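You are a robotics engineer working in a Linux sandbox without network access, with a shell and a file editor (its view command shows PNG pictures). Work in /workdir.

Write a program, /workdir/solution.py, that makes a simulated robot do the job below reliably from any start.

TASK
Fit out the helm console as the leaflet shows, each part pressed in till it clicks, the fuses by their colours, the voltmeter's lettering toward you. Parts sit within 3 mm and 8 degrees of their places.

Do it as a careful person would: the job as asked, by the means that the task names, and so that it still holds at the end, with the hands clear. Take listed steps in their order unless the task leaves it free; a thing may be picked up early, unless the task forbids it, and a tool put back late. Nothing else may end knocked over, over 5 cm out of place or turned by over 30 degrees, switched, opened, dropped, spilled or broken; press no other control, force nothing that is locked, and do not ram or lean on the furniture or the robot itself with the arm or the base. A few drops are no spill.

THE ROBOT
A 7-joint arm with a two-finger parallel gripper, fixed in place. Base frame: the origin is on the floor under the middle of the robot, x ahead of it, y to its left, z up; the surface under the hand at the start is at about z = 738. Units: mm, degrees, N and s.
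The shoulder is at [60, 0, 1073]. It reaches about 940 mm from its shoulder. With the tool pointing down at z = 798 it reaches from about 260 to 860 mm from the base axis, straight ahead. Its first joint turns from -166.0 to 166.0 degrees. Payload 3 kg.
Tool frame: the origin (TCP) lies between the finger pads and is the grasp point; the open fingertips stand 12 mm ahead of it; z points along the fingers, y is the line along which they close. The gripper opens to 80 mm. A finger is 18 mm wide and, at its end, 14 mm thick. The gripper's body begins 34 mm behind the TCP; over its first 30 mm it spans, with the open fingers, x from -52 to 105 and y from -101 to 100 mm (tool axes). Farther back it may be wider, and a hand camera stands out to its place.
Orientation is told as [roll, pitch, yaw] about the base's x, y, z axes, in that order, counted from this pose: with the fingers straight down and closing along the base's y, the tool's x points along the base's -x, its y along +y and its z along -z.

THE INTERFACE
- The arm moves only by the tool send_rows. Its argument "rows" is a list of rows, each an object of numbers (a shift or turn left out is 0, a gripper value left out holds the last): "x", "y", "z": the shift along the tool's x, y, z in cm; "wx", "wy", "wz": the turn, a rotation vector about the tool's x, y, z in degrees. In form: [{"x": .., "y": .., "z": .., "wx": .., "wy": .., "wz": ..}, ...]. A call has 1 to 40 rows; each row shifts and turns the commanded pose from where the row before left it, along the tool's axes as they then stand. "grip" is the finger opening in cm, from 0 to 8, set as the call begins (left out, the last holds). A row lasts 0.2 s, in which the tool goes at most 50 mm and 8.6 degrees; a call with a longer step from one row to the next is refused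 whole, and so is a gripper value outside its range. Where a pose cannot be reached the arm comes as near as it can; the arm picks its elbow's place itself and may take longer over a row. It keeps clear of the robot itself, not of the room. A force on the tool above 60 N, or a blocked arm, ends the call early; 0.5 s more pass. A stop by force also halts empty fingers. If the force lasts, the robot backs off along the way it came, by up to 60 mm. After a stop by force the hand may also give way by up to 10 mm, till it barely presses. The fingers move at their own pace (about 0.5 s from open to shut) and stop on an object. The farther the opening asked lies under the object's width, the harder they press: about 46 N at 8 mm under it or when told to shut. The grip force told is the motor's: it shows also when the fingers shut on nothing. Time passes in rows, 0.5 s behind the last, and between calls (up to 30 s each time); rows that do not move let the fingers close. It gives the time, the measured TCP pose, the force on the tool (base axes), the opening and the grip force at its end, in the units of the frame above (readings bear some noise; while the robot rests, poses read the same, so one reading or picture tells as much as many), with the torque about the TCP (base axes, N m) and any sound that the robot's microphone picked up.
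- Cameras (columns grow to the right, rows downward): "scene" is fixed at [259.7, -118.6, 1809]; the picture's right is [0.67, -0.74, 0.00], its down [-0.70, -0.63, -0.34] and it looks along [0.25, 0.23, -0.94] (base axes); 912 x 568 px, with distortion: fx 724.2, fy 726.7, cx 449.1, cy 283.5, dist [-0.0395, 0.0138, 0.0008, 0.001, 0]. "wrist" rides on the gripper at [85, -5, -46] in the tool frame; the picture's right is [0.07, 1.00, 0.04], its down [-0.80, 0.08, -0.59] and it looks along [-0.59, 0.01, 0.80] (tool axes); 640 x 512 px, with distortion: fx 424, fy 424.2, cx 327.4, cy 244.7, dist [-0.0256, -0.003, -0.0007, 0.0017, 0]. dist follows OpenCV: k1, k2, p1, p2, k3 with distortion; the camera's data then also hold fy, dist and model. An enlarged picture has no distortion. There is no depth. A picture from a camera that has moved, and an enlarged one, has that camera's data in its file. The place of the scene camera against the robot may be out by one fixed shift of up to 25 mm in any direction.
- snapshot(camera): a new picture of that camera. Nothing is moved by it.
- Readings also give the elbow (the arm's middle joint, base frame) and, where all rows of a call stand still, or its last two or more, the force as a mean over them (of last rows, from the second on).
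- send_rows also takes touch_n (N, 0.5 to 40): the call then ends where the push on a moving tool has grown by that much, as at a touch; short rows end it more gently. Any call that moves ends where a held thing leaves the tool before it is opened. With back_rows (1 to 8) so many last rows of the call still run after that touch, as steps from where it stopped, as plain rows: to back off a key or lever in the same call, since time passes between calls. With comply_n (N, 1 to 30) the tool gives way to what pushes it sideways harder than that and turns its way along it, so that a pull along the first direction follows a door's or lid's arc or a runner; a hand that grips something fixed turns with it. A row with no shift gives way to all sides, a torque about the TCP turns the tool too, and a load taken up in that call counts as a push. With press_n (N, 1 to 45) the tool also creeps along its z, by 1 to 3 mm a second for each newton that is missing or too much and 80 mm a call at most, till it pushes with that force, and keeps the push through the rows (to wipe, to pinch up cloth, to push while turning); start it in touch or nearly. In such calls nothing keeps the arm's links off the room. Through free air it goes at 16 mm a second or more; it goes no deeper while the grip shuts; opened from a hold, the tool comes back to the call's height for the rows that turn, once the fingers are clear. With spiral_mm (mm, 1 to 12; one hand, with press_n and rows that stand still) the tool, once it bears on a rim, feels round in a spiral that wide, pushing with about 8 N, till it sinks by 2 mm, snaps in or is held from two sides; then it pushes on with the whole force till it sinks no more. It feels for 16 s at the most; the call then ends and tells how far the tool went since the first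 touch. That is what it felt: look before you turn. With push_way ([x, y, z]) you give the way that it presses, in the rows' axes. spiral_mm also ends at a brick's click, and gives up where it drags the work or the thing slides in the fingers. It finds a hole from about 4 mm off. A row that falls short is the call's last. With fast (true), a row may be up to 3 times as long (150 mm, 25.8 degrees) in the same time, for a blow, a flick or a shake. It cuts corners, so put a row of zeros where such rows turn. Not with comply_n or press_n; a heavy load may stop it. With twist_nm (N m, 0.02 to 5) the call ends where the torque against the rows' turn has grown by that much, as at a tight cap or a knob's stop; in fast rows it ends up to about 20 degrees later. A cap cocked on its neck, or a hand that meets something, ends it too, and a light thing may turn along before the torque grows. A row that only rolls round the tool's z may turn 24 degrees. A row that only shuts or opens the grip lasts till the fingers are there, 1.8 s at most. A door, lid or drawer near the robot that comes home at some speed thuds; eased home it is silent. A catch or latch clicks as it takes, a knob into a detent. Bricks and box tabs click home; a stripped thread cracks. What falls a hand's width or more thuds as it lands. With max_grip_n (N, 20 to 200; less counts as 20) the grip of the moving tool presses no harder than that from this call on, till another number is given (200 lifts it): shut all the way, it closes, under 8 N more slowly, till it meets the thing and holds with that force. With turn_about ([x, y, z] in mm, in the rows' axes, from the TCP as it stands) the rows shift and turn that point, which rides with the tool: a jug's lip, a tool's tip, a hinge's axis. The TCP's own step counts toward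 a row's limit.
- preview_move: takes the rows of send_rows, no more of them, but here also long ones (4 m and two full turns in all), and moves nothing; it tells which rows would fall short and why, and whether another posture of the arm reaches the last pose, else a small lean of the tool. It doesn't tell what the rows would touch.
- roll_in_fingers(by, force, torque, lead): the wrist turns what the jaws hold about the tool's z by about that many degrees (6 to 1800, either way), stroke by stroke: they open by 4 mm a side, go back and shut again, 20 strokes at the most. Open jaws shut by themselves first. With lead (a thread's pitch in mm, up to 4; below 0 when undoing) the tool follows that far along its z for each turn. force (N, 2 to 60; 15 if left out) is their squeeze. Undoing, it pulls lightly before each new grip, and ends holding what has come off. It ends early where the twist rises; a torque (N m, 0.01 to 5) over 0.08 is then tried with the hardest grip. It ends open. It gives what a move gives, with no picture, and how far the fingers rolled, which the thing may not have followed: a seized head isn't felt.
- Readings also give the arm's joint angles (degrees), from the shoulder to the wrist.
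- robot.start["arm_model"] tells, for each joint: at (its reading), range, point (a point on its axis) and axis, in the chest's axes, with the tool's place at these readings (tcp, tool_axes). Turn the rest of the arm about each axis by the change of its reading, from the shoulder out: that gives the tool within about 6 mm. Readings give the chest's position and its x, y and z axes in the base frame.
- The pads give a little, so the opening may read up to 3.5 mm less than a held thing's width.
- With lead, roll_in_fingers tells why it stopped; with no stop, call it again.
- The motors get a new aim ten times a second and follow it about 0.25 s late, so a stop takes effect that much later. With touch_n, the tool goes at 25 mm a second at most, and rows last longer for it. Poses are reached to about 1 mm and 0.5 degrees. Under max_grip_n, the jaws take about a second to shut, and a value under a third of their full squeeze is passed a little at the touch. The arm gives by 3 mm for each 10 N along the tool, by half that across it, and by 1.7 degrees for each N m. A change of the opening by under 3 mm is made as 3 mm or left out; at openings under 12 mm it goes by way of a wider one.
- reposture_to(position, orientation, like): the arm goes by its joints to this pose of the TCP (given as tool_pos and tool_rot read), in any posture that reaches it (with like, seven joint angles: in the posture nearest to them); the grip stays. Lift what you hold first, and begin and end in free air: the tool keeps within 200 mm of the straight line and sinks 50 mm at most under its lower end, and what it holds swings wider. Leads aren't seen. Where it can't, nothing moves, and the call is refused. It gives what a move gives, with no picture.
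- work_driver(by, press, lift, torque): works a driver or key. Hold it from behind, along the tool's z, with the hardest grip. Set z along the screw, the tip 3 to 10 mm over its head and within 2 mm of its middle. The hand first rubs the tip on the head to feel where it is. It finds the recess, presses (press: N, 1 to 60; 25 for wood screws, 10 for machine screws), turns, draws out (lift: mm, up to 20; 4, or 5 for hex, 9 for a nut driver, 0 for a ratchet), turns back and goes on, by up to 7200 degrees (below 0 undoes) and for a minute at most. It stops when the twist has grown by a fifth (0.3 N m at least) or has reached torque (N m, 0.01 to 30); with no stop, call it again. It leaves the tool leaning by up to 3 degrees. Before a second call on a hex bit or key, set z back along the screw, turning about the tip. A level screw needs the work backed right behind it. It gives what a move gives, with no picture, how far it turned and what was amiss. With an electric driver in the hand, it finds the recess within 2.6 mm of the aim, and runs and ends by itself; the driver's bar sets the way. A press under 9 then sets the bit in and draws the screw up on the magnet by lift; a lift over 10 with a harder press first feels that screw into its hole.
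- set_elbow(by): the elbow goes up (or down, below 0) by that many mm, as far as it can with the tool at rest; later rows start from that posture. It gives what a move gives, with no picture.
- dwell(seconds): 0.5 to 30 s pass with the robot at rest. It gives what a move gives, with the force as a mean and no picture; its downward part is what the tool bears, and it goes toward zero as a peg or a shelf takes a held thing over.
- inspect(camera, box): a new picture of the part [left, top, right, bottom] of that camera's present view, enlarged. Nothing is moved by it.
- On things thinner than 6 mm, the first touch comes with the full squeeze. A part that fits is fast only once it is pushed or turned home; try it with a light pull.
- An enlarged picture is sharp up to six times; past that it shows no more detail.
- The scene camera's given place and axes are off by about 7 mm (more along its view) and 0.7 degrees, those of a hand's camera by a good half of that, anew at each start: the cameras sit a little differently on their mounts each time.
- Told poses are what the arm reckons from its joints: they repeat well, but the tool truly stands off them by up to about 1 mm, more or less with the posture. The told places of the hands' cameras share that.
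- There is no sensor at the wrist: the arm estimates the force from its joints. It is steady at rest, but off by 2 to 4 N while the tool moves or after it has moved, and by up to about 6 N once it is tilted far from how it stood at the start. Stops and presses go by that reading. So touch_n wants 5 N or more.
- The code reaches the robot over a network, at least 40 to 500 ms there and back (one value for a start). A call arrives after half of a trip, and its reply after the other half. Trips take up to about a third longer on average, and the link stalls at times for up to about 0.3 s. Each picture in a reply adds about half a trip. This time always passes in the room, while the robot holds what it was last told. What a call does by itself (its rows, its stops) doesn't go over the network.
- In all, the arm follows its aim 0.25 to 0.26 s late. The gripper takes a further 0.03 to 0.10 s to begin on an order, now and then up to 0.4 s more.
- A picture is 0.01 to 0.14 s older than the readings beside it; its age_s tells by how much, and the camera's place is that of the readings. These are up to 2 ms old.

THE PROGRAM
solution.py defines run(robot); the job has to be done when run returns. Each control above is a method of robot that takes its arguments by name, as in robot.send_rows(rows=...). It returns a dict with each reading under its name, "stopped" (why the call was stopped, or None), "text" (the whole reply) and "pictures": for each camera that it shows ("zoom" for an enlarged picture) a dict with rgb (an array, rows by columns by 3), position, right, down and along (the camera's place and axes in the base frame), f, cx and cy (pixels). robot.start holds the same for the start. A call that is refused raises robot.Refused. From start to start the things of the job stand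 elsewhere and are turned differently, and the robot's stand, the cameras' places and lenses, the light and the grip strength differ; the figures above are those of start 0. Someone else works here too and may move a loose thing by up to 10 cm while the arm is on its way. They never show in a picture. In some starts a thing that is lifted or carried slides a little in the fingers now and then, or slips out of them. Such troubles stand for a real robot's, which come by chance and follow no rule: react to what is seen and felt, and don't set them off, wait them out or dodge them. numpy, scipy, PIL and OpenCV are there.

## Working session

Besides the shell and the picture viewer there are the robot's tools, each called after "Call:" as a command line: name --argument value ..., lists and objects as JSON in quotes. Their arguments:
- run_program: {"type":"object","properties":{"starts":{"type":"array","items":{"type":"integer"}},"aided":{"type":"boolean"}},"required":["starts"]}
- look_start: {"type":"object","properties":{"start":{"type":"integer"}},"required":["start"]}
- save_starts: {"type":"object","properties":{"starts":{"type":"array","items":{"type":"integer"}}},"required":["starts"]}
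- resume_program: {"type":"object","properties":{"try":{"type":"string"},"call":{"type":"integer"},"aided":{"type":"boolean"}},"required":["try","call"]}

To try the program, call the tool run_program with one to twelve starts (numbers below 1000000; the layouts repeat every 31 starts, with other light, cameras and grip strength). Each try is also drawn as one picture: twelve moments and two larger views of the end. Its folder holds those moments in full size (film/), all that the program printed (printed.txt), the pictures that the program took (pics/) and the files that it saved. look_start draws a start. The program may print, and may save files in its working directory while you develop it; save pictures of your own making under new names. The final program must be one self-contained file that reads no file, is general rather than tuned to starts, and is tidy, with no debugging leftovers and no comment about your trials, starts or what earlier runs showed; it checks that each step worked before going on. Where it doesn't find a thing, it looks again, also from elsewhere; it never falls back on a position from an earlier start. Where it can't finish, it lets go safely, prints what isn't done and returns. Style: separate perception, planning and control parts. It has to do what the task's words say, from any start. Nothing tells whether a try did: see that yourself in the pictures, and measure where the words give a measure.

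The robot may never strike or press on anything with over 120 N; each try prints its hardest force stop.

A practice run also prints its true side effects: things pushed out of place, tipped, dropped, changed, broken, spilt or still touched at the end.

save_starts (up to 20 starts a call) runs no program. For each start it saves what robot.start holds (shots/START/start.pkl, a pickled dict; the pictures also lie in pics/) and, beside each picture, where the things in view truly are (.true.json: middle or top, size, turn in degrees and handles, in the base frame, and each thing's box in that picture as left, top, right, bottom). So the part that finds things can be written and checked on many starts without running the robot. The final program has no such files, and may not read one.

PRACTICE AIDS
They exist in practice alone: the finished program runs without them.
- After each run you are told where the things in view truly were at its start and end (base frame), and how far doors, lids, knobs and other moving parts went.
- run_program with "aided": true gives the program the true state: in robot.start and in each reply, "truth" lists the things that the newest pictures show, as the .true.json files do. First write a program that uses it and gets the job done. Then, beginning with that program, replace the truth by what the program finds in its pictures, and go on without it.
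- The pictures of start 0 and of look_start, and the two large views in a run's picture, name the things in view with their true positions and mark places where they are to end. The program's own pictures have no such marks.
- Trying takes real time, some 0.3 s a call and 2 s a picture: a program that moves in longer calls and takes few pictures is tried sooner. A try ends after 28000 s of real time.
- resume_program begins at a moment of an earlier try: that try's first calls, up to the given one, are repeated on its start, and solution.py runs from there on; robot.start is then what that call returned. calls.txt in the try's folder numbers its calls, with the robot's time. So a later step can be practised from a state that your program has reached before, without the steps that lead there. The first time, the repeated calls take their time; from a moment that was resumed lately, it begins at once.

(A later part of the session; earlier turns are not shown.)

```bash
cd /workdir; cat src/d_things.py
```

```text
from c_vision import *  # BUILD-DROP


# ======================================================================================
# Perception: the table and what lies on it
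# ======================================================================================

def tint_and_light(rgb):
    logs = np.log(rgb + 8.0)
    return logs - logs.mean(-1, keepdims=True), logs.mean(-1)


def grown(mask, *radii):
    """A mask grown (or shrunk, below 0) by each radius in turn."""
    mask = mask.astype(np.uint8)
    for radius in radii:
        size = 2 * int(round(abs(radius))) + 1
        kernel = cv2.getStructuringElement(cv2.MORPH_ELLIPSE, (size, size))
        mask = (cv2.dilate if radius > 0 else cv2.erode)(mask, kernel)
    return mask > 0


class Palette:
    """Tells colours apart, given how the grey panel and the table look in this light."""

    HUES = {'red': (2, -0.6, -1.4), 'yellow': (1.2, 0.8, -2), 'green': (-1.4, 1.9, -0.5),
            'blue': (-1, 0, 1)}

    def __init__(self, view, console, shape):
        plan = Plan(view, console, (-230, -170), (230, 170), 2)
        tint, light = tint_and_light(plan.rgb)
        covered = plan.outline(shape, console)
        panel = plan.seen & covered & (light > np.median(light[plan.seen & covered]))
        self.grey = np.median(tint[panel], axis=0)
        self.table = np.median(tint[plan.seen & ~covered], axis=0) - self.grey

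    def _split(self, rgb):
        """Tint, its part along the table's tint, the size of its other part, and light."""
        tint, light = tint_and_light(rgb)
        tint = tint - self.grey
        along = tint @ unit(self.table)
        across = np.linalg.norm(tint - along[..., None] * unit(self.table), axis=-1)
        return tint, along, across, light

    def bare(self, plan):
        """The cells of a plan that show the table, in light or in shade."""
        rgb = cv2.GaussianBlur(plan.rgb, (0, 0), 0.5 / plan.step)
        tint, along, across, light = self._split(rgb)
        usual = np.linalg.norm(self.table)
        bare = plan.seen & (along > 0.55 * usual) & (along < usual + 0.22) & (across < 0.13)
        looks = np.dstack([tint, light])
        window = (int(70 / plan.step),) * 2
        for _ in range(2):
            sure = grown(bare, -2 / plan.step)
            if not sure.any():
                return sure
            around = ((cv2.blur(looks * sure[..., None], window) + 0.02 * np.median(looks[sure], 0))
                      / (cv2.blur(1.0 * sure, window) + 0.02)[..., None])
            allowed = 0.025 + 0.25 * np.linalg.norm(around[..., :3], axis=2)
            bare = (plan.seen & (np.linalg.norm(tint - around[..., :3], axis=2) < allowed)
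                    & (light > around[..., 3] - 0.65) & (light < around[..., 3] + 0.4))
        return bare

    def strength(self, rgb):
        """How far pixels are from every blend of grey and the table's tint."""
        _, along, across, _ = self._split(rgb)
        beyond = np.maximum(-along, along - np.linalg.norm(self.table))
        return np.hypot(across, np.maximum(beyond, 0)) * (rgb.max(-1) > 55)

    def is_coloured(self, rgb, share):
        return len(rgb) > 0 and np.mean(self.strength(rgb) > 0.2) > share

    def colour(self, rgb):
        """The name of the strongest colour among some pixels."""
        strength = self.strength(rgb)
        hue = np.median(self._split(rgb[strength >= np.quantile(strength, 0.75)])[0], axis=0)
        return max(self.HUES, key=lambda name: unit(self.HUES[name]) @ hue)

    def paint(self, view, thing):
        """Which of its possible colours a part has, or None if the picture does not tell."""
        kind = thing.kind
        if len(kind.colours) == 1:
            return kind.colours[0]
        head = kind.shape.solids[kind.holds[0][1]]
        core = np.array(list(itertools.product(np.linspace(0.2, 0.8, 5), repeat=3)))
        points = apply(thing.pose, head.min(0) + core * np.ptp(head, axis=0))
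        points = points[view.shows(points)]
        if len(points) < len(core) / 2:
            return None
        rgb = view.sample(view.project(points)[None])[0]
        if 'black' not in kind.colours:
            return self.colour(rgb) if self.is_coloured(rgb, 0.25) else None
        if np.mean(self._split(rgb)[0] @ (1, -1.5, 0.5) > 0.33) > 0.2:     # glare turns red to pink
            return 'red'
        return 'black' if unit(view.eye - thing.middle) @ thing.pose[:3, 2] > -0.2 else None


class Room:
    """The table's edges, the walls behind them and the leaflet, measured about the console."""

    WALL_GAP = 15

    def __init__(self, views, table, palette):
        plans = [Plan(view, table, (-800, -420), (700, 560), 2) for view in views]
        bare = grown(np.any([palette.bare(plan) for plan in plans], axis=0), -4, 4)
        xs, ys = plans[0].places[0, :, 0], plans[0].places[:, 0, 1]
        self.table = table
        self.low = -np.array([self._edge(-xs[::-1], bare.mean(0)[::-1], 580),
                              self._edge(-ys[::-1], bare.mean(1)[::-1])])
        self.high = np.array([self._edge(xs, bare.mean(0)),
                              self._edge(ys, bare[:, np.abs(xs) > 280].mean(1))])
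        walls = [block(400, 3000, -500, 1200, (self.high[0] + self.WALL_GAP + 200, 0)),
                 block(3000, 400, -500, 1200, (0, self.high[1] + 200)),
                 block(400, 3000, -500, 200, (self.low[0] - 200, 0))]
        leaflet, (width, height) = self._find_leaflet(views), LEAFLET_SIZE
        self.boxes = [box_around(wall, table) for wall in walls] + [
            box_around(block(width, 300, 0, height, (0, 149)), leaflet @ LEAFLET_LEAN, 3)]
        stand = [apply(LEAFLET_LEAN, block(width + 10, 8, -3, height + 4)),
                 rectangle(width + 10, 1, 0, (0, 0.6 * height))]
        self.blockers = [(Shape([np.vstack(stand)]), leaflet)]

    @staticmethod
    def _edge(places, share, beyond=180):
        """The place where the share of bare table drops most."""
        drop = -ndimage.gaussian_filter1d(share, 2, order=1)
        return places[np.where(places > beyond, drop, -1).argmax()]

    def _find_leaflet(self, views):
        view = max(views, key=lambda v: v.pose[:3, 2] @ self.table[:3, 1])
        fits = [fit_pose(view, LEAFLET, self.table @ shift(x, y, 0), (30, 30, 0, 0, 0, 10),
                         (20, 14, 10, 7, 5, 3, 2))
                for x in range(-200, 201, 25) for y in range(140, int(self.high[1]) - 130, 30)]
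        return max(fits, key=lambda fit: fit[1])[0]

    def holds(self, points, margin):
        """Which points are over the table, at least margin from its edges."""
        places = apply(inverse(self.table), points)[..., :2]
        return np.all((places > self.low + margin) & (places < self.high - margin), axis=-1)


def blobs(plan, palette):
    """Masks of the things that stand out from the table; mere shade has no sharp edge."""
    cell = 1 / plan.step
    other = grown(plan.seen & ~palette.bare(plan), 1.5 * cell, -1.5 * cell)
    labels, count = ndimage.label(grown(ndimage.binary_fill_holes(other), -cell, cell))
    logs = np.log(plan.rgb + 8)
    jump = cv2.morphologyEx(logs, cv2.MORPH_GRADIENT, np.ones((2 * round(cell) + 1,) * 2)).max(2)
    sharp = (jump > 0.17) & grown(plan.seen, -3 * cell)
    areas = np.bincount(labels.ravel(), minlength=count + 1) * plan.step ** 2
    edges = np.bincount(labels[sharp], minlength=count + 1) * plan.step ** 2
    return [labels == k for k in range(1, count + 1) if areas[k] > 60 and edges[k] > 25]


def pieces(mask):
    """A blob cut at its narrowest neck."""
    depth = ndimage.distance_transform_edt(mask)
    for level in np.linspace(0.1, 0.8, 15) * depth.max():
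        cores = ndimage.label(depth > level)[0]
        thick = np.unique(cores[depth > 1.15 * level + 2])
        if len(thick) > 1:
            nearest = ndimage.distance_transform_edt(~np.isin(cores, thick), return_indices=True)[1]
            return [mask & (cores[tuple(nearest)] == core) for core in thick]
    return []


SURE = 1.5      # a thing with this score needs no second look


@dataclass(eq=False)
class Thing:
    """Something on the table or on the console; kind is None if it is not of the kit."""
    kind: Kind
    shape: Shape
    pose: np.ndarray
    colour: str = None
    score: float = 0.0      # how well its shape fitted, up to 2
    holder: 'Thing' = None
    sight: float = 0.0      # how good the picture was in which it was examined

    @property
    def middle(self):
        return apply(self.pose, self.shape.middle)

    @property
    def points(self):
        return apply(self.pose, self.shape.points)

    def is_like(self, other):
        """Whether both are the same part of the kit, lying alike in the same place."""
        return (self.kind and self.kind.holds
                and (self.kind, self.colour) == (other.kind, other.colour)
                and KDTree(other.points).query(self.points)[0].max() < 3)


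def overlap(a, b):
    return np.count_nonzero(a & b) / max(np.count_nonzero(a | b), 1)


def centroid(mask):
    moments = cv2.moments(mask.view(np.uint8))
    return np.array([moments['m10'], moments['m01']]) / max(moments['m00'], 1)


def likely_poses(plan, mask, kind):
    """The resting poses in which a kind of part would best cover a blob: (overlap, pose)."""
    middle, area = centroid(mask), np.count_nonzero(mask)
    found = []
    for rest in kind.rests:
        period = 360 if abs(rest[2, 2]) < 0.99 else 360 // (kind.spins or 360)
        place, tried = plan.low + middle * plan.step, []
        for yaw in range(0, period, 5 if kind.shape.radius > 50 else 12):
            for _ in range(3 if not tried else 2):
                pose = plan.frame @ shift(place, 0) @ turn(Z, yaw) @ rest
                covered = plan.outline(kind.shape, pose) & plan.seen
                place = place + (middle - centroid(covered)) * plan.step * covered.any()
            tried.append((overlap(covered, mask), pose))
            if not 0.45 < np.count_nonzero(covered) / area < 3:
                break
        found += [now for before, now, after
                  in zip(tried[-1:] + tried, tried, tried[1:] + tried[:1])
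                  if now[0] >= max(before[0], after[0]) - 0.01]
    return sorted(found, key=lambda f: -f[0])


ON_TABLE = np.array([6, 6, 0.05, 0.05, 0.05, 15])       # how far a thing's pose may be off
IN_HAND = np.array([0.4, 0.5, 0.4, 0.4, 1, 0.4])


def fit_on_table(view, shape, pose):
    """Refines the place and the turn of a thing that rests on the table."""
    if shape.radius < 50:
        return fit_pose(view, shape, pose, ON_TABLE, (3, 2, 1.2, 0.7), count=180)
    pose = fit_pose(view, shape, pose, ON_TABLE, (7, 5, 3))[0]
    fits = [fit_pose(view, shape, pose @ shift(slide, 0, 0), ON_TABLE, (4, 2, 1.2, 0.7))
            for slide in (0, -6, 6, -12, 12, -18, 18)]      # long sides tell nothing of the ends
    return max(fits, key=lambda fit: fit[1])


def fit_in_hand(view, shape, pose, tool, downs):
    """Refines the pose of a held part; gives it with its agreement.

    The part may have turned between the pads, or slid along one of the downs (in tool axes).
    """
    def fit(slide=(0, 0, 0), spin=0.0, aside=(0, 0)):
        guess = tool @ shift(slide) @ turn(Y, spin) @ inverse(tool) @ pose
        found, agreement = fit_pose(view, shape, shift(view.pose[:3, :2] @ aside) @ guess, IN_HAND,
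                                    (1.5, 1, 0.7, 0.5, 0.5), tool[:3, :3], 500, tool[:3, 3])
        change = np.linalg.norm(slide) + abs(spin)
        drift = apart(tool, found @ inverse(guess) @ tool)[0]
        return agreement - 0.1 * drift ** 2 - 0.16 * (change > 0) - 0.004 * change, found, agreement

    fits = [fit(aside=aside) for aside in itertools.product((0, -0.8, 0.8), repeat=2)]
    fits += [fit(spin=spin) for spin in (-14, -7, 7, 14)]
    fits += [fit(slide * unit(down * (1, 0, 1))) for down in downs for slide in range(2, 13, 2)]
    return max(fits, key=lambda found: found[0])[1:]


def squeezed(held, gap):
    """The shape of a soft part between the fingers."""
    width = np.ptp(held.points[:, 1])
    squash = inverse(held.pose) @ np.diag([1, min(1, (gap + 0.7) / width), 1, 1]) @ held.pose
    return Shape([apply(squash, solid) for solid in held.shape.solids])


def identify(plan, mask, palette, kinds):
    """The part of the kit that best explains a blob, or None."""
    coloured, hue = palette.is_coloured(plan.rgb[mask], 0.12), palette.colour(plan.rgb[mask])
    guesses = []
    for kind in kinds:
        plain = any(colour not in palette.HUES for colour in kind.colours)
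        suits = hue in kind.colours if coloured else plain
        if plain or hue in kind.colours:
            doubt = 0.25 * (not suits) - 0.1 * ('clear' in kind.colours)
            guesses += [(cover - doubt, doubt, kind, pose)
                        for cover, pose in likely_poses(plan, mask, kind)[:24]]
    best, least = None, max([0.75] + [guess[0] for guess in guesses]) - 0.25
    for promise, doubt, kind, pose in sorted(guesses, key=lambda guess: -guess[0]):
        if promise > least + (0.15 if best and best.score > 1.6 else 0):
            pose, agreement = fit_on_table(plan.view, kind.shape, pose)
            outline = plan.outline(kind.shape, pose)
            hidden = 1 - overlap(outline, outline & plan.seen)
            doubt += 0.6 * hidden + (0.3 if 'clear' in kind.colours else 0.1) * (pose[2, 2] < -0.9)
            score = agreement + overlap(outline & plan.seen, mask) - doubt
            if score > (best.score if best else 1.25):
                colour = 'black' if 'black' in kind.colours else hue
                best = Thing(kind, kind.shape, pose, colour, score)
    if best:
        best.colour = palette.paint(plan.view, best) or best.colour
    return best


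def unknown(plan, mask):
    """A box that stands for a blob which is not of the kit."""
    at, size, yaw = cv2.minAreaRect(plan.places[mask].astype(np.float32))
    return Thing(None, Shape([block(*np.add(size, 1), 0, min(max(size), 45))]),
                 plan.frame @ shift(at, 0) @ turn(Z, yaw))


def fuses_in_card(view, card, palette, kind, scale):
    """The fuses that stand in the slots of their card."""
    for slot in CARD_SLOTS:
        pose = (shift(card.middle) @ turn(Z, heading(card.pose[:3, 0]))
                @ shift(np.array(slot) * scale - card.shape.middle))
        plan = Plan(view, pose, (-25, -25), (25, 25), 0.5)
        rgb = plan.rgb[plan.outline(Shape(kind.shape.solids[:2]), pose) & plan.seen]
        if palette.is_coloured(rgb, 0.25):
            yield Thing(kind, kind.shape, pose, palette.colour(rgb), SURE, card)


class Bench:
    """What is known of the console, the room and the things on the table."""

    def __init__(self, console, scale, views):
        self.console, self.scale, self.shape = console, scale, CONSOLE.scaled(scale)
        self.feet = FEET.scaled(scale)
        self.kinds = {kind.name: kind.scaled(scale) for kind in KINDS}
        self.table = console @ shift(0, 0, -PANEL[2] * scale)
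        self.palette = Palette(views[0], console, self.shape)
        self.room = Room(views, self.table, self.palette)
        self.loose, self.first_view = [], views[0]
        self.sought = None      # the seat whose part is being searched for
        marks = apply(console, scale * np.mean(COLOUR_MARKS, axis=1))
        seen = np.array([view.shows(marks) for view in views])
        rgb = np.vstack([view.sample(view.project(marks)[None]) for view in views])
        colours = [self.palette.colour(rgb[seen[:, k], k]) for k in range(len(marks))]
        self.steps = leaflet_steps(self.kinds, scale, colours)

    @property
    def table_z(self):
        return self.table[2, 3]

    @property
    def seats(self):
        return [seat for step in self.steps for seat in step]

    @property
    def fitted(self):
        return [seat.part for seat in self.seats if seat.part]

    def fixtures(self):
        """Shape and pose of all that stands fixed on the table."""
        return ([(self.shape, self.console), (self.feet, self.console)] + self.room.blockers
                + [(thing.shape, thing.pose) for thing in self.fitted])

    def blockers(self, without=None):
        """Shape and pose of the fixtures and of the loose things whose shapes are known."""
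        return self.fixtures() + [(thing.shape, thing.pose) for thing in self.loose
                                  if thing.kind and thing is not without]

    def table_plan(self, view, middle, radius, step):
        """A plan of the open table about a point."""
        view.blockers += self.fixtures()
        plan = Plan(view, shift(middle[:2], self.table_z), (-radius,) * 2, (radius,) * 2, step)
        plan.seen = grown(plan.seen & self.room.holds(plan.to_space(plan.places), 3), -1.5 / step)
        return plan

    def update(self, view, enlarge):
        """Forgets the things that a picture shows to be gone, and adds those that are new.

        enlarge(point, radius) gives an enlarged picture from the same place.
        """
        reach = 1.15 * (view.eye[2] - self.table_z)
        ahead = (view.on_level(view.centre, self.table_z) - view.eye) * (1, 1, 0)
        middle = view.eye + unit(ahead) * min(np.linalg.norm(ahead), reach / 2)
        plan = self.table_plan(view, middle, min(260, reach), 1)
        from_eye = plan.to_space(plan.places) - view.eye
        plan.seen &= np.linalg.norm(from_eye[..., :2], axis=2) < reach
        plan.seen[[0, -1]] = plan.seen[:, [0, -1]] = False
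        masks = blobs(plan, self.palette)
        taken = np.any(masks + [~plan.seen], axis=0)
        known = np.zeros_like(taken)
        for thing in list(self.loose):
            outline = plan.outline(thing.shape, thing.pose)
            if not outline.any():
                continue
            inside = not (outline[[0, -1]].any() or outline[:, [0, -1]].any())
            opaque = thing.kind and thing.colour != 'clear'
            doubtful = inside and taken[outline].mean() < (0.7 if opaque else 0.15)
            if doubtful and not (thing.kind and self.confirm(thing, enlarge)):
                self.loose.remove(thing)
            elif thing.score >= SURE or thing.sight > 0.87 * self._sight(plan, outline):
                known |= outline
        for mask in masks:
            if np.count_nonzero(grown(mask & ~grown(known, 4), -2, 2)) > max(50, 0.2 * mask.sum()):
                self._examine(plan, mask, enlarge)

    def confirm(self, thing, enlarge):
        """Looks closely at a known thing and corrects its pose and colour; false if it is gone."""
        view = enlarge(thing.middle, thing.shape.radius + 6)
        view.blockers += self.blockers(without=thing)
        if EdgeMatch(view, thing.shape, thing.pose, 1, 100).share_shown < 0.35:
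            return True
        pose, agreement = fit_on_table(view, thing.shape, thing.pose)
        if agreement <= 0.5:        # from close by, the arm's error in height shows
            pose, agreement = fit_pose(view, thing.shape, thing.pose, (2, 2, 0.7, 0, 0, 2),
                                       (3, 2, 1.2, 0.7))
            pose = shift(0, 0, thing.pose[2, 3] - pose[2, 3]) @ pose
        if agreement > 0.5:
            thing.pose = pose
            thing.colour = self.palette.paint(view, thing) or thing.colour
        return agreement > 0.5

    @staticmethod
    def _sight(plan, mask):
        """How well a blob is seen: the nearer, the steeper and the less hidden, the better."""
        point = plan.to_space(plan.places[mask].mean(0))
        rim = grown(np.pad(mask, 5), 5) & ~np.pad(mask, 5)
        openness = max(0, np.pad(plan.seen, 5)[rim].mean() - 0.5) * 2
        return plan.view.pixels_per_mm(point) * unit(plan.view.eye - point)[2] ** 2 * openness

    def _examine(self, plan, mask, enlarge):
        places, sight = plan.places[mask].astype(np.float32), self._sight(plan, mask)
        middle, radius = cv2.minEnclosingCircle(places)
        middle, found = plan.to_space(np.array(middle)), []
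        if sight and radius < 110:
            view = enlarge(middle, radius + 14)
            found = self.recognise(view, middle, radius + 14)
            if found and view.shows(found[0].points).mean() < 0.9:
                found[0].score, sight = min(found[0].score, SURE - 0.05), 0.6 * sight
        for thing in found or [unknown(plan, mask)]:
            thing.sight = sight
            self.add(thing)

    def recognise(self, view, middle, radius):
        """The things of the kit that an enlarged picture shows at a point."""
        plan = self.table_plan(view, middle, radius, max(0.5, radius / 90))
        inner = np.linalg.norm(plan.places, axis=2) < radius - 14
        mask = max(blobs(plan, self.palette), key=lambda m: np.sum(m & inner), default=None)
        if mask is None:
            return []
        if not (thing := identify(plan, mask, self.palette, self.kinds.values())):
            return self._tell_apart(plan, mask) if self.sought else []
        if thing.kind.name == 'fuse card' and abs(thing.pose[2, 2]) > 0.9:
            fuses = fuses_in_card(view, thing, self.palette, self.kinds['fuse'], self.scale)
            return [thing, *fuses]
        return [thing]

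    def _tell_apart(self, plan, mask):
        """The things that touch each other in a blob, if the part that is sought is among them."""
        things = [identify(plan, piece, self.palette, self.kinds.values()) or unknown(plan, piece)
                  for piece in pieces(mask)]
        return things if any(self.sought.takes(t) and t.score >= SURE for t in things) else []

    def stray(self, view, seat):
        """A seat's part that has fallen onto the console, as a box round what has changed there
        since the first view; or None."""
        view.blockers += [(thing.shape, thing.pose) for thing in self.fitted]
        height, half = np.ptp(seat.kind.shape.points, axis=0).min(), self.shape.high[:2] - 4
        before, now = (Plan(v, self.console @ shift(0, 0, height / 2), -half, half, 1)
                       for v in (self.first_view, view))
        change = np.log(now.rgb + 8) - np.log(before.rgb + 8)
        change = np.abs(change - np.median(change, axis=(0, 1))).max(2)
        new = change > (0.15 if seat.colour == 'clear' else 0.45)
        new = grown(new & grown(before.seen & now.seen, -3), -1, 1)
        labels = ndimage.label(grown(new, 12))[0][new]
        places = now.places[new][labels == np.bincount(labels, minlength=1).argmax()]
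        if len(places) < 50:
            return None
        at, size, yaw = cv2.minAreaRect(places.astype(np.float32))
        return Thing(seat.kind, Shape([block(*np.add(size, 1), 0, height)]),
                     self.console @ shift(at, 0) @ turn(Z, yaw), seat.colour)

    def add(self, thing):
        """Enters a thing in place of what was thought to be there."""
        def clashes(a, b):
            place = apply(inverse(a.pose), (*b.middle[:2], a.middle[2]))
            return np.all((place > a.shape.low - 2) & (place < a.shape.high + 2))

        rivals = [other for other in self.loose if other is not thing.holder
                  and (clashes(thing, other) or clashes(other, thing))]
        if len(rivals) == 1 and thing.is_like(rivals[0]):
            rivals[0].score, rivals[0].sight = max(thing.score, rivals[0].score), thing.sight
        elif thing.kind or not any(other.kind for other in rivals):
            self.loose = [other for other in self.loose if other not in rivals] + [thing]

    def parts_for(self, seat):
        """The loose parts that suit a seat; doubtful ones only if there is no other."""
        parts = [thing for thing in self.loose if seat.takes(thing)]
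        return [thing for thing in parts if thing.score >= SURE] or parts

    def is_short_of(self, seat):
        """Whether fewer parts like this seat's are known than are still needed."""
        needed = sum(seat.takes(other) and not other.part for other in self.seats)
        return sum(map(seat.takes, self.loose)) < needed
```

```bash
cd /workdir; cat src/h_job.py
```

```text
from g_arm import *  # BUILD-DROP
from f_grasps import *  # BUILD-DROP


# ======================================================================================
# Control: looking over the bench
# ======================================================================================

# Eye and target in the console's frame, and the camera's spin
HIGH_VIEWS = [((0, -40, 400), (0, 0, 0), 0), ((-40, -40, 330), (0, 0, 0), -80),
              ((-70, -70, 190), (-20, 0, 0), -35), ((70, -70, 190), (20, 0, 0), 35),
              ((40, -40, 330), (0, 0, 0), 80)]
LOW_VIEWS = [((130, 0, 80), (-30, 0, 0), 90), ((0, -150, 80), (0, 10, 0), 0),
             ((-130, 0, 80), (30, 0, 0), -90)]
ROOM_VIEWS = [((-60, -120, 420), (-420, 0, -40), 0), ((0, -120, 400), (0, 260, 20), 0),
              ((60, -120, 420), (380, 0, -40), 0)]


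class Scout:
    """Carries the camera about, to measure the console and the room and to find the parts."""

    def __init__(self, arm):
        self.arm, self.bench, self.first_guess = arm, None, None

    def motion(self):
        return Motion(self.arm.model, Obstacles.of(self.bench) if self.bench else self.first_guess)

    def travel(self, posture):
        """Goes to a posture by a clear route."""
        route = self.motion().route(self.arm.joints, posture, self.arm.gap, self.arm.load())
        try:
            if route is None:
                raise NoWay('no clear way was found')
            for stop in route:
                self.arm.swing(stop)
        except NoWay:
            self.arm.model.barred.append(posture)
            raise

    def look(self, eye, target, spin=0.0):
        """A picture of a target from as near a wanted place as the arm gets, or None."""
        postures = self.motion().viewpoints(self.arm.camera, target, np.linalg.norm(eye - target),
                                            eye - target, spin)
        for posture in itertools.islice(postures, 6):
            with contextlib.suppress(NoWay):
                self.travel(posture)
                return self.arm.look()
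        return None

    def stand_back(self, bearing):
        """Holds the hand high and near the robot, with the camera facing a bearing."""
        tool = (shift(self.arm.model.shoulder[:2], ROUGH_TABLE_Z + 430) @ turn(Z, bearing)
                @ shift(400, 0, 0) @ turn(Y, 12) @ TOOL_DOWN)
        for posture in self.arm.model.postures(tool)[:1]:
            with contextlib.suppress(NoWay):
                self.arm.swing(posture)

    def sightings(self):
        """The console's rough pose and scale, as seen from one bearing after another."""
        scene, shoulder = View(self.arm.robot.start['pictures']['scene']), self.arm.model.shoulder
        aim = heading(scene.on_level(scene.centre, ROUGH_TABLE_Z) - shoulder)
        self.stand_back(heading(self.arm.pose[:3, 3] - shoulder))
        for side in (0, 15, -15, 30, -30, 45):
            self.stand_back(aim + side)
            if found := find_console(self.arm.look(), ROUGH_TABLE_Z):
                yield found

    def measure_bench(self):
        """Finds the console, calibrates the camera on it and measures the room."""
        def pictures(wanted):
            views = [self.look(apply(console, eye), apply(console, target), spin)
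                     for eye, target, spin in wanted]
            return [view for view in views if view]

        for console, scale in self.sightings():
            self.first_guess = Obstacles(console[2, 3] - PANEL[2], [
                box_around(CONSOLE.points * scale, console),
                box_around(block(700, 300, -PANEL[2], 220, (0, 340)), console)])
            if len(views := pictures(HIGH_VIEWS)) < 3:
                continue
            console, scale, mount, agreement = calibrate(
                views, console, scale, (24, 20, 16, 12, 10, 8, 6, 4, 3, 2, 1, 1))
            if agreement > 0.62:
                self.arm.mount = mount
                console, scale, self.arm.mount, _ = calibrate(
                    views + pictures(LOW_VIEWS), console, scale, (4, 3, 2, 2, 1.5, 1, 1))
                self.bench = Bench(console, scale, views + pictures(ROOM_VIEWS))
                return
        raise Setback('the console was not found')

    def scan(self, point, height=300, aside=(0, 0)):
        """Looks down on a point of the table and takes note of what lies there."""
        target = np.array([*point[:2], self.bench.table_z])
        view = self.look(target + self.bench.table[:3, :3] @ (*aside, height), target)
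        if view:
            self.bench.update(view, self.arm.look)

    def survey(self, height=400, aside=(0, 0)):
        """The scans that cover the table patch by patch."""
        room, spacing = self.bench.room, 0.7 * height
        low, high = room.low + spacing / 2, room.high - (spacing / 2, 270)
        xs, ys = (np.linspace(a, b, round((b - a) / spacing) + 1) for a, b in zip(low, high))
        return [(apply(self.bench.table, (x, y, 0)), height, aside)
                for column, x in enumerate(xs) for y in ys[::-1 if column % 2 else 1]]

    def search(self, seat):
        """Seeks a missing part: all over the table, among the doubtful things, then closer."""
        def second_looks():
            for thing in list(self.bench.loose):
                if thing.score < SURE or thing.kind is seat.kind or not thing.kind.holds:
                    thing.score = thing.sight = 0.0
                    yield thing.middle, 240

        scans = itertools.chain(self.survey(400, (-60, 60)), second_looks(),
                                self.survey(280, (60, 0)))
        self.bench.sought = seat
        while self.bench.is_short_of(seat) and (scan := next(scans, None)):
            self.scan(*scan)
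        self.bench.sought = None

    def find_stray(self, seat):
        """Seeks a missing part on the console."""
        first = self.bench.first_view
        view = self.look(first.eye, first.on_level(first.centre, self.bench.console[2, 3]))
        return view and self.bench.stray(view, seat)


# ======================================================================================
# Control: taking, carrying and pressing in one part
# ======================================================================================

class Fitter:
    """Carries out the planner's moves, checking each step by eye and by feel."""

    TAPS = 14

    def __init__(self, arm, scout):
        self.arm, self.scout, self.bench = arm, scout, scout.bench
        self.down = None        # gravity in tool axes when the held part was last seen

    def back_out(self):
        self.arm.move(shift(PICK_HOVER * way_out(self.arm.aim)) @ self.arm.aim)

    def let_go(self, opening):
        """Releases the held part, backs out and makes sure that it has stayed behind."""
        arm, held = self.arm, self.arm.held
        arm.release(opening)
        self.back_out()
        arm.grip(0, held.kind.squeeze)
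        if arm.gap > 1:
            arm.hold(held)
            raise Setback('the part has clung to the fingers')

    def hover_over(self, thing, posture, opening):
        """Brings the hand over a part and makes sure that the part is still there."""
        arm, bench = self.arm, self.bench
        arm.grip(opening)
        self.scout.travel(posture)
        bench.update(arm.look(), arm.look)
        if thing not in bench.loose or not bench.confirm(thing, arm.look):
            raise Setback('the part is not as it was seen')

    def reach(self, thing, tool):
        """Goes in to a tool pose at a part, and makes sure once more that it has not moved."""
        arm, seen = self.arm, thing.middle
        if arm.move(shift(25 * way_out(tool)) @ tool, 5, touch_n=8):
            arm.move(tool, 3, touch_n=7)
        if apart(arm.pose, tool)[0] > 2.5:
            self.back_out()
            raise Setback('the fingers met something')
        sight_line = unit(seen - (arm.pose @ arm.camera)[:3, 3])
        if (not self.bench.confirm(thing, arm.look)
                or np.linalg.norm(np.cross(thing.middle - seen, sight_line)) > 3):
            self.back_out()
            raise Setback('the part has moved')

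    def draw(self, way):
        """Sets the fingertips down on the part that lies under them, and draws it along a way."""
        arm = self.arm
        missed = arm.rise(-20, 1.5, touch_n=6)
        if missed or apply(arm.pose, finger_points(0))[:, 2].min() < self.bench.table_z + 2:
            self.back_out()
            raise Setback('the fingertips missed the part')
        bend = 7 * arm.model.give(arm.joints, Z)
        arm.move(nudged(arm.aim, -bend), 1)
        arm.move(shift(way) @ arm.aim, 5, touch_n=20)
        arm.move(nudged(arm.aim, 2 * bend), 2)

    def drag(self, thing, drag):
        arm, bench, seen = self.arm, self.bench, thing.middle
        self.hover_over(thing, drag.posture, 0)
        tool = shift(thing.middle - seen) @ drag.tool
        if drag.rakes:
            self.reach(thing, tool)
            slack = 5 * unit(drag.way)
            arm.move(shift(drag.way + slack) @ tool, 5, touch_n=15)
            arm.move(shift(-slack) @ arm.aim, 5)
        else:
            self.reach(thing, shift(0, 0, 12) @ tool)
            self.draw(drag.way)
        drawn = difference(tool, arm.pose)[:3]
        self.back_out()
        bench.loose.remove(thing)
        self.scout.scan(thing.middle + drawn)
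        if any(other.kind is thing.kind and np.linalg.norm(other.middle - thing.middle) < 12
               for other in bench.loose):
            raise Setback('the part did not come along')

    def take(self, planner, carry):
        arm, thing, grasp = self.arm, planner.thing, carry.grasp
        self.hover_over(thing, carry.pick.posture, carry.pick.opening)
        stop = planner.renewed().on_table(thing.pose, grasp, margin=0.7)
        if not stop:
            raise Setback('there is no room for the hand')
        arm.grip(stop.opening)
        tool, pose = thing.pose @ grasp.tool, thing.pose
        self.reach(thing, shift(0, 0, 3 * grasp.on_table) @ tool)
        if not planner.seat.takes(thing):
            self.back_out()
            raise Setback('from close by, the part has another colour')
        if grasp.on_table:
            arm.rise(-10, 1, touch_n=6)
            pose = shift(0, 0, arm.pose[2, 3] - tool[2, 3]) @ pose
        arm.grip(0, thing.kind.squeeze)
        if not (-8 if thing.kind.soft else -4) < arm.gap - grasp.width < 1.5 or arm.gap < 0.7:
            arm.grip(stop.opening)
            self.back_out()
            raise Setback('the grasp missed')
        error = difference(np.eye(4), inverse(arm.pose) @ pose @ grasp.tool) * (1, 0, 1, 0, 1, 0)
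        self.bench.loose.remove(thing)
        arm.hold(Thing(thing.kind, thing.shape, twist(error) @ inverse(grasp.tool), thing.colour))
        self.down = None
        self.check_hold()
        arm.rise(10, 5)
        arm.move(shift(PICK_HOVER * way_out(tool)) @ tool)

    def pluck(self, thing, pickup):
        """Lifts a stray part off the console, by feel."""
        arm = self.arm
        arm.grip(pickup.pick.opening)
        self.scout.travel(pickup.pick.posture)
        if arm.move(shift(0, 0, 30) @ pickup.tool, 5, touch_n=8):
            arm.move(shift(0, 0, -8) @ pickup.tool, 1.5, touch_n=6)
        arm.grip(0, thing.kind.squeeze)
        if arm.gap < 0.7 or not arm.rise(PICK_HOVER, 3, touch_n=12):
            arm.grip(pickup.pick.opening)
            self.back_out()
            raise Setback('the stray part did not come')
        arm.hold(replace(thing, pose=inverse(pickup.grasp.tool)))

    def feel_hold(self):
        if not self.arm.holds():
            raise Setback('the part slipped out of the fingers')

    def check_hold(self):
        """Sees how the part lies in the fingers now."""
        arm, held, down = self.arm, self.arm.held, -self.arm.pose[2, :3]
        self.feel_hold()
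        view = arm.look(apply(arm.pose, held.middle), held.shape.radius + 5, past_load=False)
        view.blockers += self.bench.blockers()
        shape = squeezed(held, arm.gap) if held.kind.soft else held.shape
        downs = () if self.down is None else np.linspace(self.down, down, 3)
        pose, agreement = fit_in_hand(view, shape, arm.pose @ held.pose, arm.pose, downs)
        self.down = down
        if agreement > 0.5:
            held.pose = inverse(arm.pose) @ pose

    def set_down(self, stop):
        arm, bench, held = self.arm, self.bench, self.arm.held
        self.scout.travel(stop.posture)
        bench.update(arm.look(), arm.look)
        self.check_hold()
        tool, obstacles = stop.pose @ inverse(held.pose), Obstacles.of(bench)
        if obstacles.gap(apply(tool, finger_points(round(stop.opening)))) < 0:
            raise Setback('something lies where the part was to be set down')
        if arm.move(shift(0, 0, 10) @ tool, 5, touch_n=8):
            arm.move(shift(0, 0, -6) @ tool, 1.5, touch_n=6)
        self.feel_hold()
        self.let_go(stop.opening)

    def sight_console(self):
        """The shift from the console as it is known to the console as the camera sees it from
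        here, which cancels the arm's error."""
        view, bench = self.arm.look(), self.bench
        view.blockers += [(thing.shape, thing.pose) for thing in bench.fitted]
        pose, agreement = fit_pose(view, bench.shape, bench.console, (1, 1, 0.7, 0.1, 0.1, 0.2),
                                   (2.5, 1.5, 1, 0.7), count=1500, pivot=self.arm.pose[:3, 3])
        return pose @ inverse(bench.console) if agreement > 0.4 else np.eye(4)

    def line_up(self, planner, grasp):
        """Brings the held part over its seat; gives the stop there and the tool's pose at home."""
        held = self.arm.held
        for _ in range(4):
            if np.any(np.greater(apart(held.pose, inverse(grasp.tool)), (2.5, 4))):
                grasp = replace(grasp, tool=inverse(held.pose))
            if not (stop := planner.at_seat(grasp)):
                break
            self.scout.travel(stop.posture)
            correction, before = self.sight_console(), held.pose
            self.check_hold()
            if np.all(np.less(apart(held.pose, before), (2.5, 4))):
                return stop, correction @ stop.pose @ inverse(held.pose)
        raise Setback('the part has slid too far in the fingers')

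    def tap(self, home, proud):
        """Lowers the held part onto its seat; gives how far over home it comes to bear."""
        arm, kind, clicks = self.arm, self.arm.held.kind, self.arm.clicks
        rim = home[2, 3] + kind.entry
        if arm.move(shift(0, 0, kind.entry + 8) @ home, 5, touch_n=9):
            arm.move(shift(0, 0, proud - 1) @ home, 1.5, touch_n=7)
        if arm.clicks == clicks:
            arm.push(14, rim - kind.lead - 1)
        if arm.clicks == clicks and kind.bladed and rim - kind.lead < arm.pose[2, 3] < rim - 0.5:
            arm.push(46, rim - kind.lead - 0.5)
        self.feel_hold()
        return 0 if arm.clicks > clicks else arm.pose[2, 3] - home[2, 3]

    def feel_in(self, planner, grasp):
        """Taps with the held part along a widening spiral till it sinks below its seat's rim.

        Gives the stop there and the tool's pose at home.
        """
        kind, missed = planner.kind, []
        spots = [apply(turn(Z, 137.5 * k), kind.play * np.sqrt(k) * X) for k in range(self.TAPS)]
        for _ in range(self.TAPS):
            (stop, home), spot = self.line_up(planner, grasp), spots.pop(0)
            height = self.tap(shift(spot) @ home, stop.proud)
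            missed = sorted(missed + [(height, spot)], key=lambda tap: tap[0])
            rim = min(missed[-2][0] + 0.3, kind.entry + 1) if len(missed) > 2 else kind.entry
            if height < rim - kind.lead:
                return stop, home
            if missed[0][0] < rim - kind.lead:      # the rim lies higher than it seemed at first
                spots.insert(0, missed.pop(0)[1])
            self.arm.rise(max(PLACE_HOVER - 12 - height, 5), 10)
        raise Setback('the part does not enter its seat')

    def insert(self, planner, grasp):
        """Sets the held part into its seat, and presses it as far home as the grasp allows."""
        arm, seat, held, clicks = self.arm, planner.seat, self.arm.held, self.arm.clicks
        stop, home = self.feel_in(planner, grasp)
        if arm.clicks == clicks:
            arm.push(46, home[2, 3] + (stop.proud + 0.4 if stop.proud else -2.5))
        self.let_go(stop.opening)
        seat.part = replace(held, pose=self.bench.console @ shift(seat.place))
        seat.done = arm.clicks > clicks

    def press(self, seat, pinch):
        """Presses a part home from straight above: pinched by its sides, which keeps it upright,
        or with the shut fingertips."""
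        arm = self.arm
        stop = PartPlanner(arm.model, self.bench, seat.part, seat).to_press(arm.joints, pinch)
        if not stop:
            raise Setback('there is no room to press')
        arm.grip(stop.opening)
        self.scout.travel(stop.posture)
        home, clicks = self.sight_console() @ stop.pose, arm.clicks
        arm.move(shift(0, 0, seat.kind.entry + (-1 if pinch else 4)) @ home, 4, touch_n=8)
        if pinch:
            arm.grip(0, 20)
            arm.grip(0)
        is_there = not pinch or arm.gap > stop.opening / 3
        if is_there:
            arm.move(shift(0, 0, -2) @ home, 1.5, touch_n=7)
            if arm.clicks == clicks:
                arm.push(40 if seat.done else 52, home[2, 3] - 3)
        proud = arm.pose[2, 3] - home[2, 3]
        arm.grip(stop.opening)
        self.back_out()
        if arm.clicks > clicks or (not pinch and abs(proud) < 1):
            seat.done = True
        elif not is_there if pinch else proud < -2.5:
            seat.part, seat.done = None, False
            raise Setback('the part is not in its seat')

    def finish(self, seat):
        """Presses a part till it has clicked. A bladed part may sit proud or askew even then, and
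        is set flush with the fingertips."""
        for _ in range(2):
            if not seat.done:
                self.press(seat, not seat.kind.stands)
        if seat.kind.bladed or not seat.done:
            self.press(seat, False)
        if not seat.done:
            seat.part = None
            raise Setback('it did not click')


# ======================================================================================
# Control: the job
# ======================================================================================

class Job:
    """Fills the seats in the leaflet's order, looking again and trying anew after a setback."""

    ATTEMPTS = 16

    def __init__(self, robot):
        self.arm, self.mishaps = Arm(robot), (Setback, robot.Refused)
        self.scout = Scout(self.arm)
        self.scout.measure_bench()
        self.bench, self.fitter = self.scout.bench, Fitter(self.arm, self.scout)
        self.scans = self.scout.survey()        # the looks at the table that are due
        self.shunned = []                       # tool poses in which something has failed
        self.planned = None                     # the last move, and its planner

    def work(self):
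        for step in self.bench.steps:
            for seat in step:
                self.fill(seat)
            if not all(seat.done for seat in step):
                return

    def fill(self, seat):
        for _ in range(self.ATTEMPTS):
            try:
                if seat.done or not self.attempt(seat):
                    return
            except self.mishaps as mishap:
                print(f'{seat}: {mishap}')

    def attempt(self, seat):
        """Makes one move towards filling a seat; tells whether there may be more to make."""
        self.free_hand()
        while self.scans:
            self.scout.scan(*self.scans.pop())
        if not seat.part:
            self.planned = self.plan(seat)
            if not self.planned:
                return False
            self.carry_out(*self.planned)
        if seat.part:
            self.fitter.finish(seat)
        return True

    def plan(self, seat):
        """The next move for a seat, with its planner; or None."""
        self.scout.search(seat)
        if self.bench.is_short_of(seat) and (stray := self.scout.find_stray(seat)):
            planner = PartPlanner(self.arm.model, self.bench, stray, seat, self.shunned)
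            if pickup := planner.off_console():
                return pickup, planner
        return next_move(self.arm.model, self.bench, seat, self.shunned)

    def carry_out(self, move, planner):
        fitter, thing = self.fitter, planner.thing
        try:
            if isinstance(move, Drag):
                fitter.drag(thing, move)
            elif not isinstance(move, Carry):
                fitter.pluck(thing, move)
            elif move.to_seat:
                fitter.take(planner, move)
                fitter.insert(planner, move.grasp)
            else:
                fitter.take(planner, move)
                fitter.set_down(move.place)
                self.bench.add(Thing(thing.kind, thing.shape, move.place.pose, thing.colour, SURE))
        except self.mishaps:
            if self.arm.holds():
                self.shunned.append(move.place.pose @ move.grasp.tool)
            elif planner.seat.takes(thing):
                self.shunned.append(move.tool)
                self.scans.append((thing.middle,))
                self.bench.loose = [other for other in self.bench.loose if other is not thing]
            raise

    def free_hand(self):
        """Puts a part that is still held down on the table, or notes where it was lost."""
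        arm = self.arm
        if arm.holds():
            pickup, planner = self.planned
            stop = planner.renewed().put_aside(pickup.grasp) or pickup.pick
            self.scans.append((stop.pose[:3, 3],))
            self.fitter.set_down(stop)
        elif arm.held:
            arm.held = None
            self.scans.append((arm.pose[:3, 3],))
            arm.rise(40)

    def leave(self):
        """Lets go of all, and takes the hand clear."""
        arm, middle = self.arm, self.bench.console[:3, 3]
        with contextlib.suppress(*self.mishaps):
            self.free_hand()
        with contextlib.suppress(*self.mishaps):
            if arm.holds():
                arm.rise(self.bench.table_z - arm.pose[2, 3], 5, touch_n=6)
                self.fitter.let_go(arm.gap + 10)
            self.scout.look(middle + 330 * Z, middle)

    def report(self):
        left = [str(seat) for seat in self.bench.seats if not seat.done]
        print('Not fitted: ' + ', '.join(left) if left else 'All parts are pressed home.')


def run(robot):
    try:
        job = Job(robot)
    except (Setback, robot.Refused) as mishap:
        print(f'Nothing is fitted: {mishap}')
        return
    try:
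        job.work()
    finally:
        job.leave()
        job.report()
```

```bash
cd /workdir; cat runs/041_start216/printed.txt | tail -20 | cut -c1-250; grep -v "     send\|     repo" runs/041_start216/log.txt | cut -c1-200 | head -120; tail -5 runs/041_start216/calls.txt; ls runs/041_start216 | head -30
```

```text
Not fitted: green fuse, clear cover, black relay, black relay, red switch grip, black voltmeter, red boot, black boot, black rocker, black rocker, black rocker, red rocker, black outlet
[3] CALIB 1 [699.2 -52.5 777.9] 0.9856 [0.03, -0.01, -0.07, 0.07, -0.08, -0.03] 0.81
[13] CALIB 5 [699.6 -50.4 780.7] 0.9762 [1.39, 1.85, 3.11, 0.03, -0.05, 0.05] 0.79
[20] CALIB 8 [699.5 -50.4 780.1] 0.9776 [1.38, 1.24, 3.22, -0.04, -0.05, 0.03] 0.77
[26] SCAN [ 336.  -120.   -39.1] (400, (0, 0))
[29] ADD black outlet [332.9   3.6 -19.9] 1.68 [-0. -0.  1.]
[30] ADD yellow fuse [325.1 -49.1 -37. ] 1.83 [1. 0. 0.]
[31] ADD white fuse card [ 179.5 -144.3  -33.3] 1.86 [ 0. -0.  1.]
[32] ADD blue fuse [246.7 -24.8 -37. ] 1.82 [ 1. -0.  0.]
[33] ADD red fuse [202.8  21.3 -37. ] 1.77 [ 1. -0.  0.]
[34] ADD red fuse [171.9 104.4 -37. ] 1.81 [ 1. -0.  0.]
[34] SCAN [336.  168.  -39.1] (400, (0, 0))
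[37] ADD clear cover [313.8 132.5 -25.7] 1.47 [-0.  0.  1.]
[38] ADD None None [ 93.9 165.  -16.7] 0.0 [54.  14.8 90. ]
[38] SCAN [ 49.3 168.  -39.1] (400, (0, 0))
[41] ADD red rocker [ 84.1 150.2 -27.6] 1.75 [1.  0.  0.1]
[42] ADD black rocker [  5.  143.5 -27.6] 1.81 [1.  0.  0.1]
[43] ADD black relay [-67.8 122.6 -25.5] 1.84 [ 1.  0. -0.]
[43] SCAN [  49.3 -120.   -39.1] (400, (0, 0))
[46] ADD black rocker [  58.7 -164.7  -27.5] 1.72 [ 1.  -0.   0.1]
[47] ADD black rocker [-180.6 -145.9  -27.3] 1.8 [1.  0.  0.1]
[47] SCAN [-237.3 -120.   -39.1] (400, (0, 0))
[50] ADD black relay [-243.6  100.6  -25.4] 1.85 [ 1. -0. -0.]
[51] ADD black boot [-314.1  -30.5  -29.1] 1.83 [0. 0. 1.]
[52] ADD red switch grip [-357.9 -144.   -23.1] 1.9 [-0.  0.  1.]
[53] ADD red boot [-403.5 -118.6  -29. ] 1.91 [0. 0. 1.]
[53] ADD None None [-482.4  -28.7  -24.8] 0.0 [29.  13.1 56. ]
[53] SCAN [-237.3  168.   -39.1] (400, (0, 0))
[56] ADD black voltmeter [-319.6  144.9  -24.7] 1.68 [0. 0. 1.]
[57] ADD None None [-489.2  133.3  -16.4] 0.0 [21. 46. 90.]
[57] SCAN [-524.   168.   -39.1] (400, (0, 0))
[60] ADD None None [-469.2  -10.8  -16.3] 0.0 [41.2 60.8 90. ]
[61] ADD None None [-504.2  138.8  -16.4] 0.0 [58.3 52.6 90. ]
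[62] ADD None None [-553.7    3.3  -16.3] 0.0 [24.  95.6 90. ]
[63] ADD None None [-605.7  141.   -16.3] 0.0 [52.1 70.  90. ]
[63] SCAN [-524.  -120.   -39.1] (400, (0, 0))
[65] SCAN [-524.  -120.   -39.1] (400, (-60, 60))
[67] SCAN [-524.   168.   -39.1] (400, (-60, 60))
[69] SCAN [-237.3  168.   -39.1] (400, (-60, 60))
[71] SCAN [-237.3 -120.   -39.1] (400, (-60, 60))
[74] CONFIRM relay True [-0.1  0.  -0.   0.  -0.  -0. ]
[74] SCAN [  49.3 -120.   -39.1] (400, (-60, 60))
[76] SCAN [ 49.3 168.  -39.1] (400, (-60, 60))
[78] SCAN [336.  168.  -39.1] (400, (-60, 60))
[80] SCAN [ 336.  -120.   -39.1] (400, (-60, 60))
[82] SCAN [325.1 -49.1 -37. ] (240,)
[85] ADD yellow fuse [324.6 -48.9 -37. ] 1.85 [ 1. -0.  0.]
[85] SCAN [ 179.5 -144.3  -33.3] (240,)
[88] ADD white fuse card [ 179.8 -144.4  -33.3] 1.98 [-0. -0.  1.]
[88] SCAN [246.7 -24.8 -37. ] (240,)
[91] ADD blue fuse [246.4 -24.8 -37. ] 1.81 [1. 0. 0.]
[91] SCAN [202.8  21.3 -37. ] (240,)
[94] ADD red fuse [203.   20.8 -37. ] 1.88 [ 1. -0.  0.]
[94] SCAN [171.9 104.4 -37. ] (240,)
[97] ADD red fuse [172. 104. -37.] 1.8 [ 1. -0.  0.]
[97] SCAN [313.8 132.5 -25.7] (240,)
[100] ADD clear cover [313.7 133.  -25.7] 1.53 [-0.  0.  1.]
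[100] SCAN [-469.2  -10.8  -16.3] (240,)
[103] ADD None None [-466.6   -8.6  -16.3] 0.0 [41.  59.9 90. ]
[104] ADD None None [-554.1    4.5  -16.3] 0.0 [23.6 95.3 90. ]
[104] SCAN [-504.2  138.8  -16.4] (240,)
[107] ADD None None [-506.6  144.4  -16.4] 0.0 [69.6 55.4 90. ]
[107] SCAN [-553.7    3.3  -16.3] (240,)
[109] SCAN [-605.7  141.   -16.3] (240,)
[112] ADD None None [-605.9  145.   -16.3] 0.0 [58.6 70.8 90. ]
[112] SCAN [-566.  -162.   -39.1] (280, (60, 0))
[114] SCAN [-566.     3.   -39.1] (280, (60, 0))
[116] SCAN [-566.   168.   -39.1] (280, (60, 0))
[118] SCAN [-377.2  168.   -39.1] (280, (60, 0))
[120] SCAN [-377.2    3.   -39.1] (280, (60, 0))
[122] SCAN [-377.2 -162.   -39.1] (280, (60, 0))
[124] SCAN [-188.4 -162.   -39.1] (280, (60, 0))
[126] SCAN [-188.4    3.   -39.1] (280, (60, 0))
[128] SCAN [-188.4  168.   -39.1] (280, (60, 0))
[130] SCAN [  0.4 168.  -39.1] (280, (60, 0))
[132] SCAN [  0.4   3.  -39.1] (280, (60, 0))
[134] SCAN [   0.4 -162.   -39.1] (280, (60, 0))
[136] SCAN [ 189.2 -162.   -39.1] (280, (60, 0))
[138] SCAN [189.2   3.  -39.1] (280, (60, 0))
[140] SCAN [189.2 168.  -39.1] (280, (60, 0))
[142] SCAN [378.  168.  -39.1] (280, (60, 0))
[142] SCAN [378.    3.  -39.1] (280, (60, 0))
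[144] SCAN [ 378.  -162.   -39.1] (280, (60, 0))
[148] STRAY None
[148] SEAT green fuse False
[148] PLAN red fuse [202.8  21.3 -37. ] up [ 1. -0.  0.] (True, 'w', 18, 'lean', 49, 32, 'cost', array([3.4, 1.9, 1. , 6.3]), 'proud', 0.0) 0.9 s
[148] PLAN red fuse [171.9 104.4 -37. ] up [ 1. -0.  0.] (True, 'w', 18, 'lean', 45, 37, 'cost', array([3.6, 3.4, 1.8, 8.8]), 'proud', 0.0) 1.7 s
[148] BEGIN take
[152] CONFIRM fuse True [-0.8 -0.5 -0.  -0.   0.   0.4]
[156] CONFIRM fuse True [-0.3  0.  -0.   0.   0.  -0.3]
[159] INHAND [ 0.   0.3 -0.1  0.3 -0.1 -0.1] origin [ 0.1 -0.1  0.1] 0.96
[161] END take None
[161] BEGIN insert
[163] CONSOLE [-0.4  0.1  0.1]
[164] INHAND [ 0.  -0.1 -0.2  0.2 -0.  -0. ] origin [ 0.2 -0.1  0.1] 0.94
[164] HOME [759.  -29.8 807.2] red fuse lean 32 proud 0.0 entry 6.5
[170] TAP fuse [759.  -29.8 807.2] below rim 2.4
[179] END insert None
[179] BEGIN press
[179] HOME [758.7 -20.1 816. ] red fuse press
[182] CONSOLE [-0.3  0.3 -0.1]
[197] END press None
[197] SEAT red fuse True
[197] PLAN yellow fuse [325.1 -49.1 -37. ] up [1. 0. 0.] (False, 'w', 18, 'lean', 10, 10, 'cost', array([0.3, 0.3, 0. , 7.4]), 'proud', 0.0) 1.4 s
[197] BEGIN take
[201] CONFIRM fuse True [-0.1  0.6  0.   0.  -0.  -0.1]
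[205] CONFIRM fuse True [ 0.7  0.3  0.   0.  -0.  -0.1]
[208] INHAND [ 0.1  0.1 -0.2  0.1 -0.9 -0.1] origin [0.  0.1 0.1] 0.97
[210] END take None
[210] BEGIN set_down
[213] INHAND [-0.1  0.  -0.2  0.   0.5 -0.1] origin [ 0.  -0.   0.2] 0.91
[218] END set_down None
[218] ADD yellow fuse [ 341.  -180.   -36.8] 1.5 [1. 0. 0.]
[218] PLAN yellow fuse [ 341.  -180.   -36.8] up [1. 0. 0.] (True, 'w', 18, 'lean', 49, 32, 'cost', array([3.3, 0. , 1. , 4.3]), 'proud', 0.0) 0.6 s
[218] BEGIN take
[222] CONFIRM fuse True [ 0.3  1.5  0.   0.  -0.   0.6]
[226] CONFIRM fuse True [ 0.2 -0.2  0.  -0.   0.   0.1]
[229] INHAND [ 0.   0.2 -0.1  0.5 -0.1 -0.3] origin [0.1 0.1 0.1] 0.96
[231] END take None
[231] BEGIN insert
[234] CONSOLE [-0.3 -0.1 -0.1]
390 562.8 s send_rows
391 563.8 s send_rows
392 565.3 s send_rows
393 569.0 s reposture_to
394 569.2 s snapshot
calls.txt
ck0026.pkl
ck0148.pkl
ck0197.pkl
ck0218.pkl
ck0267.pkl
ck0288.pkl
ck0342.pkl
dbg_0159_hand.jpg
dbg_0164_hand.jpg
dbg_0208_hand.jpg
dbg_0213_hand.jpg
dbg_0229_hand.jpg
dbg_0235_hand.jpg
dbg_0278_hand.jpg
dbg_0283_hand.jpg
dbg_0299_hand.jpg
dbg_0305_hand.jpg
dbg_0354_hand.jpg
dbg_0361_hand.jpg
film
film.png
inhand.pk
log.txt
pics
printed.txt
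solution.py
```

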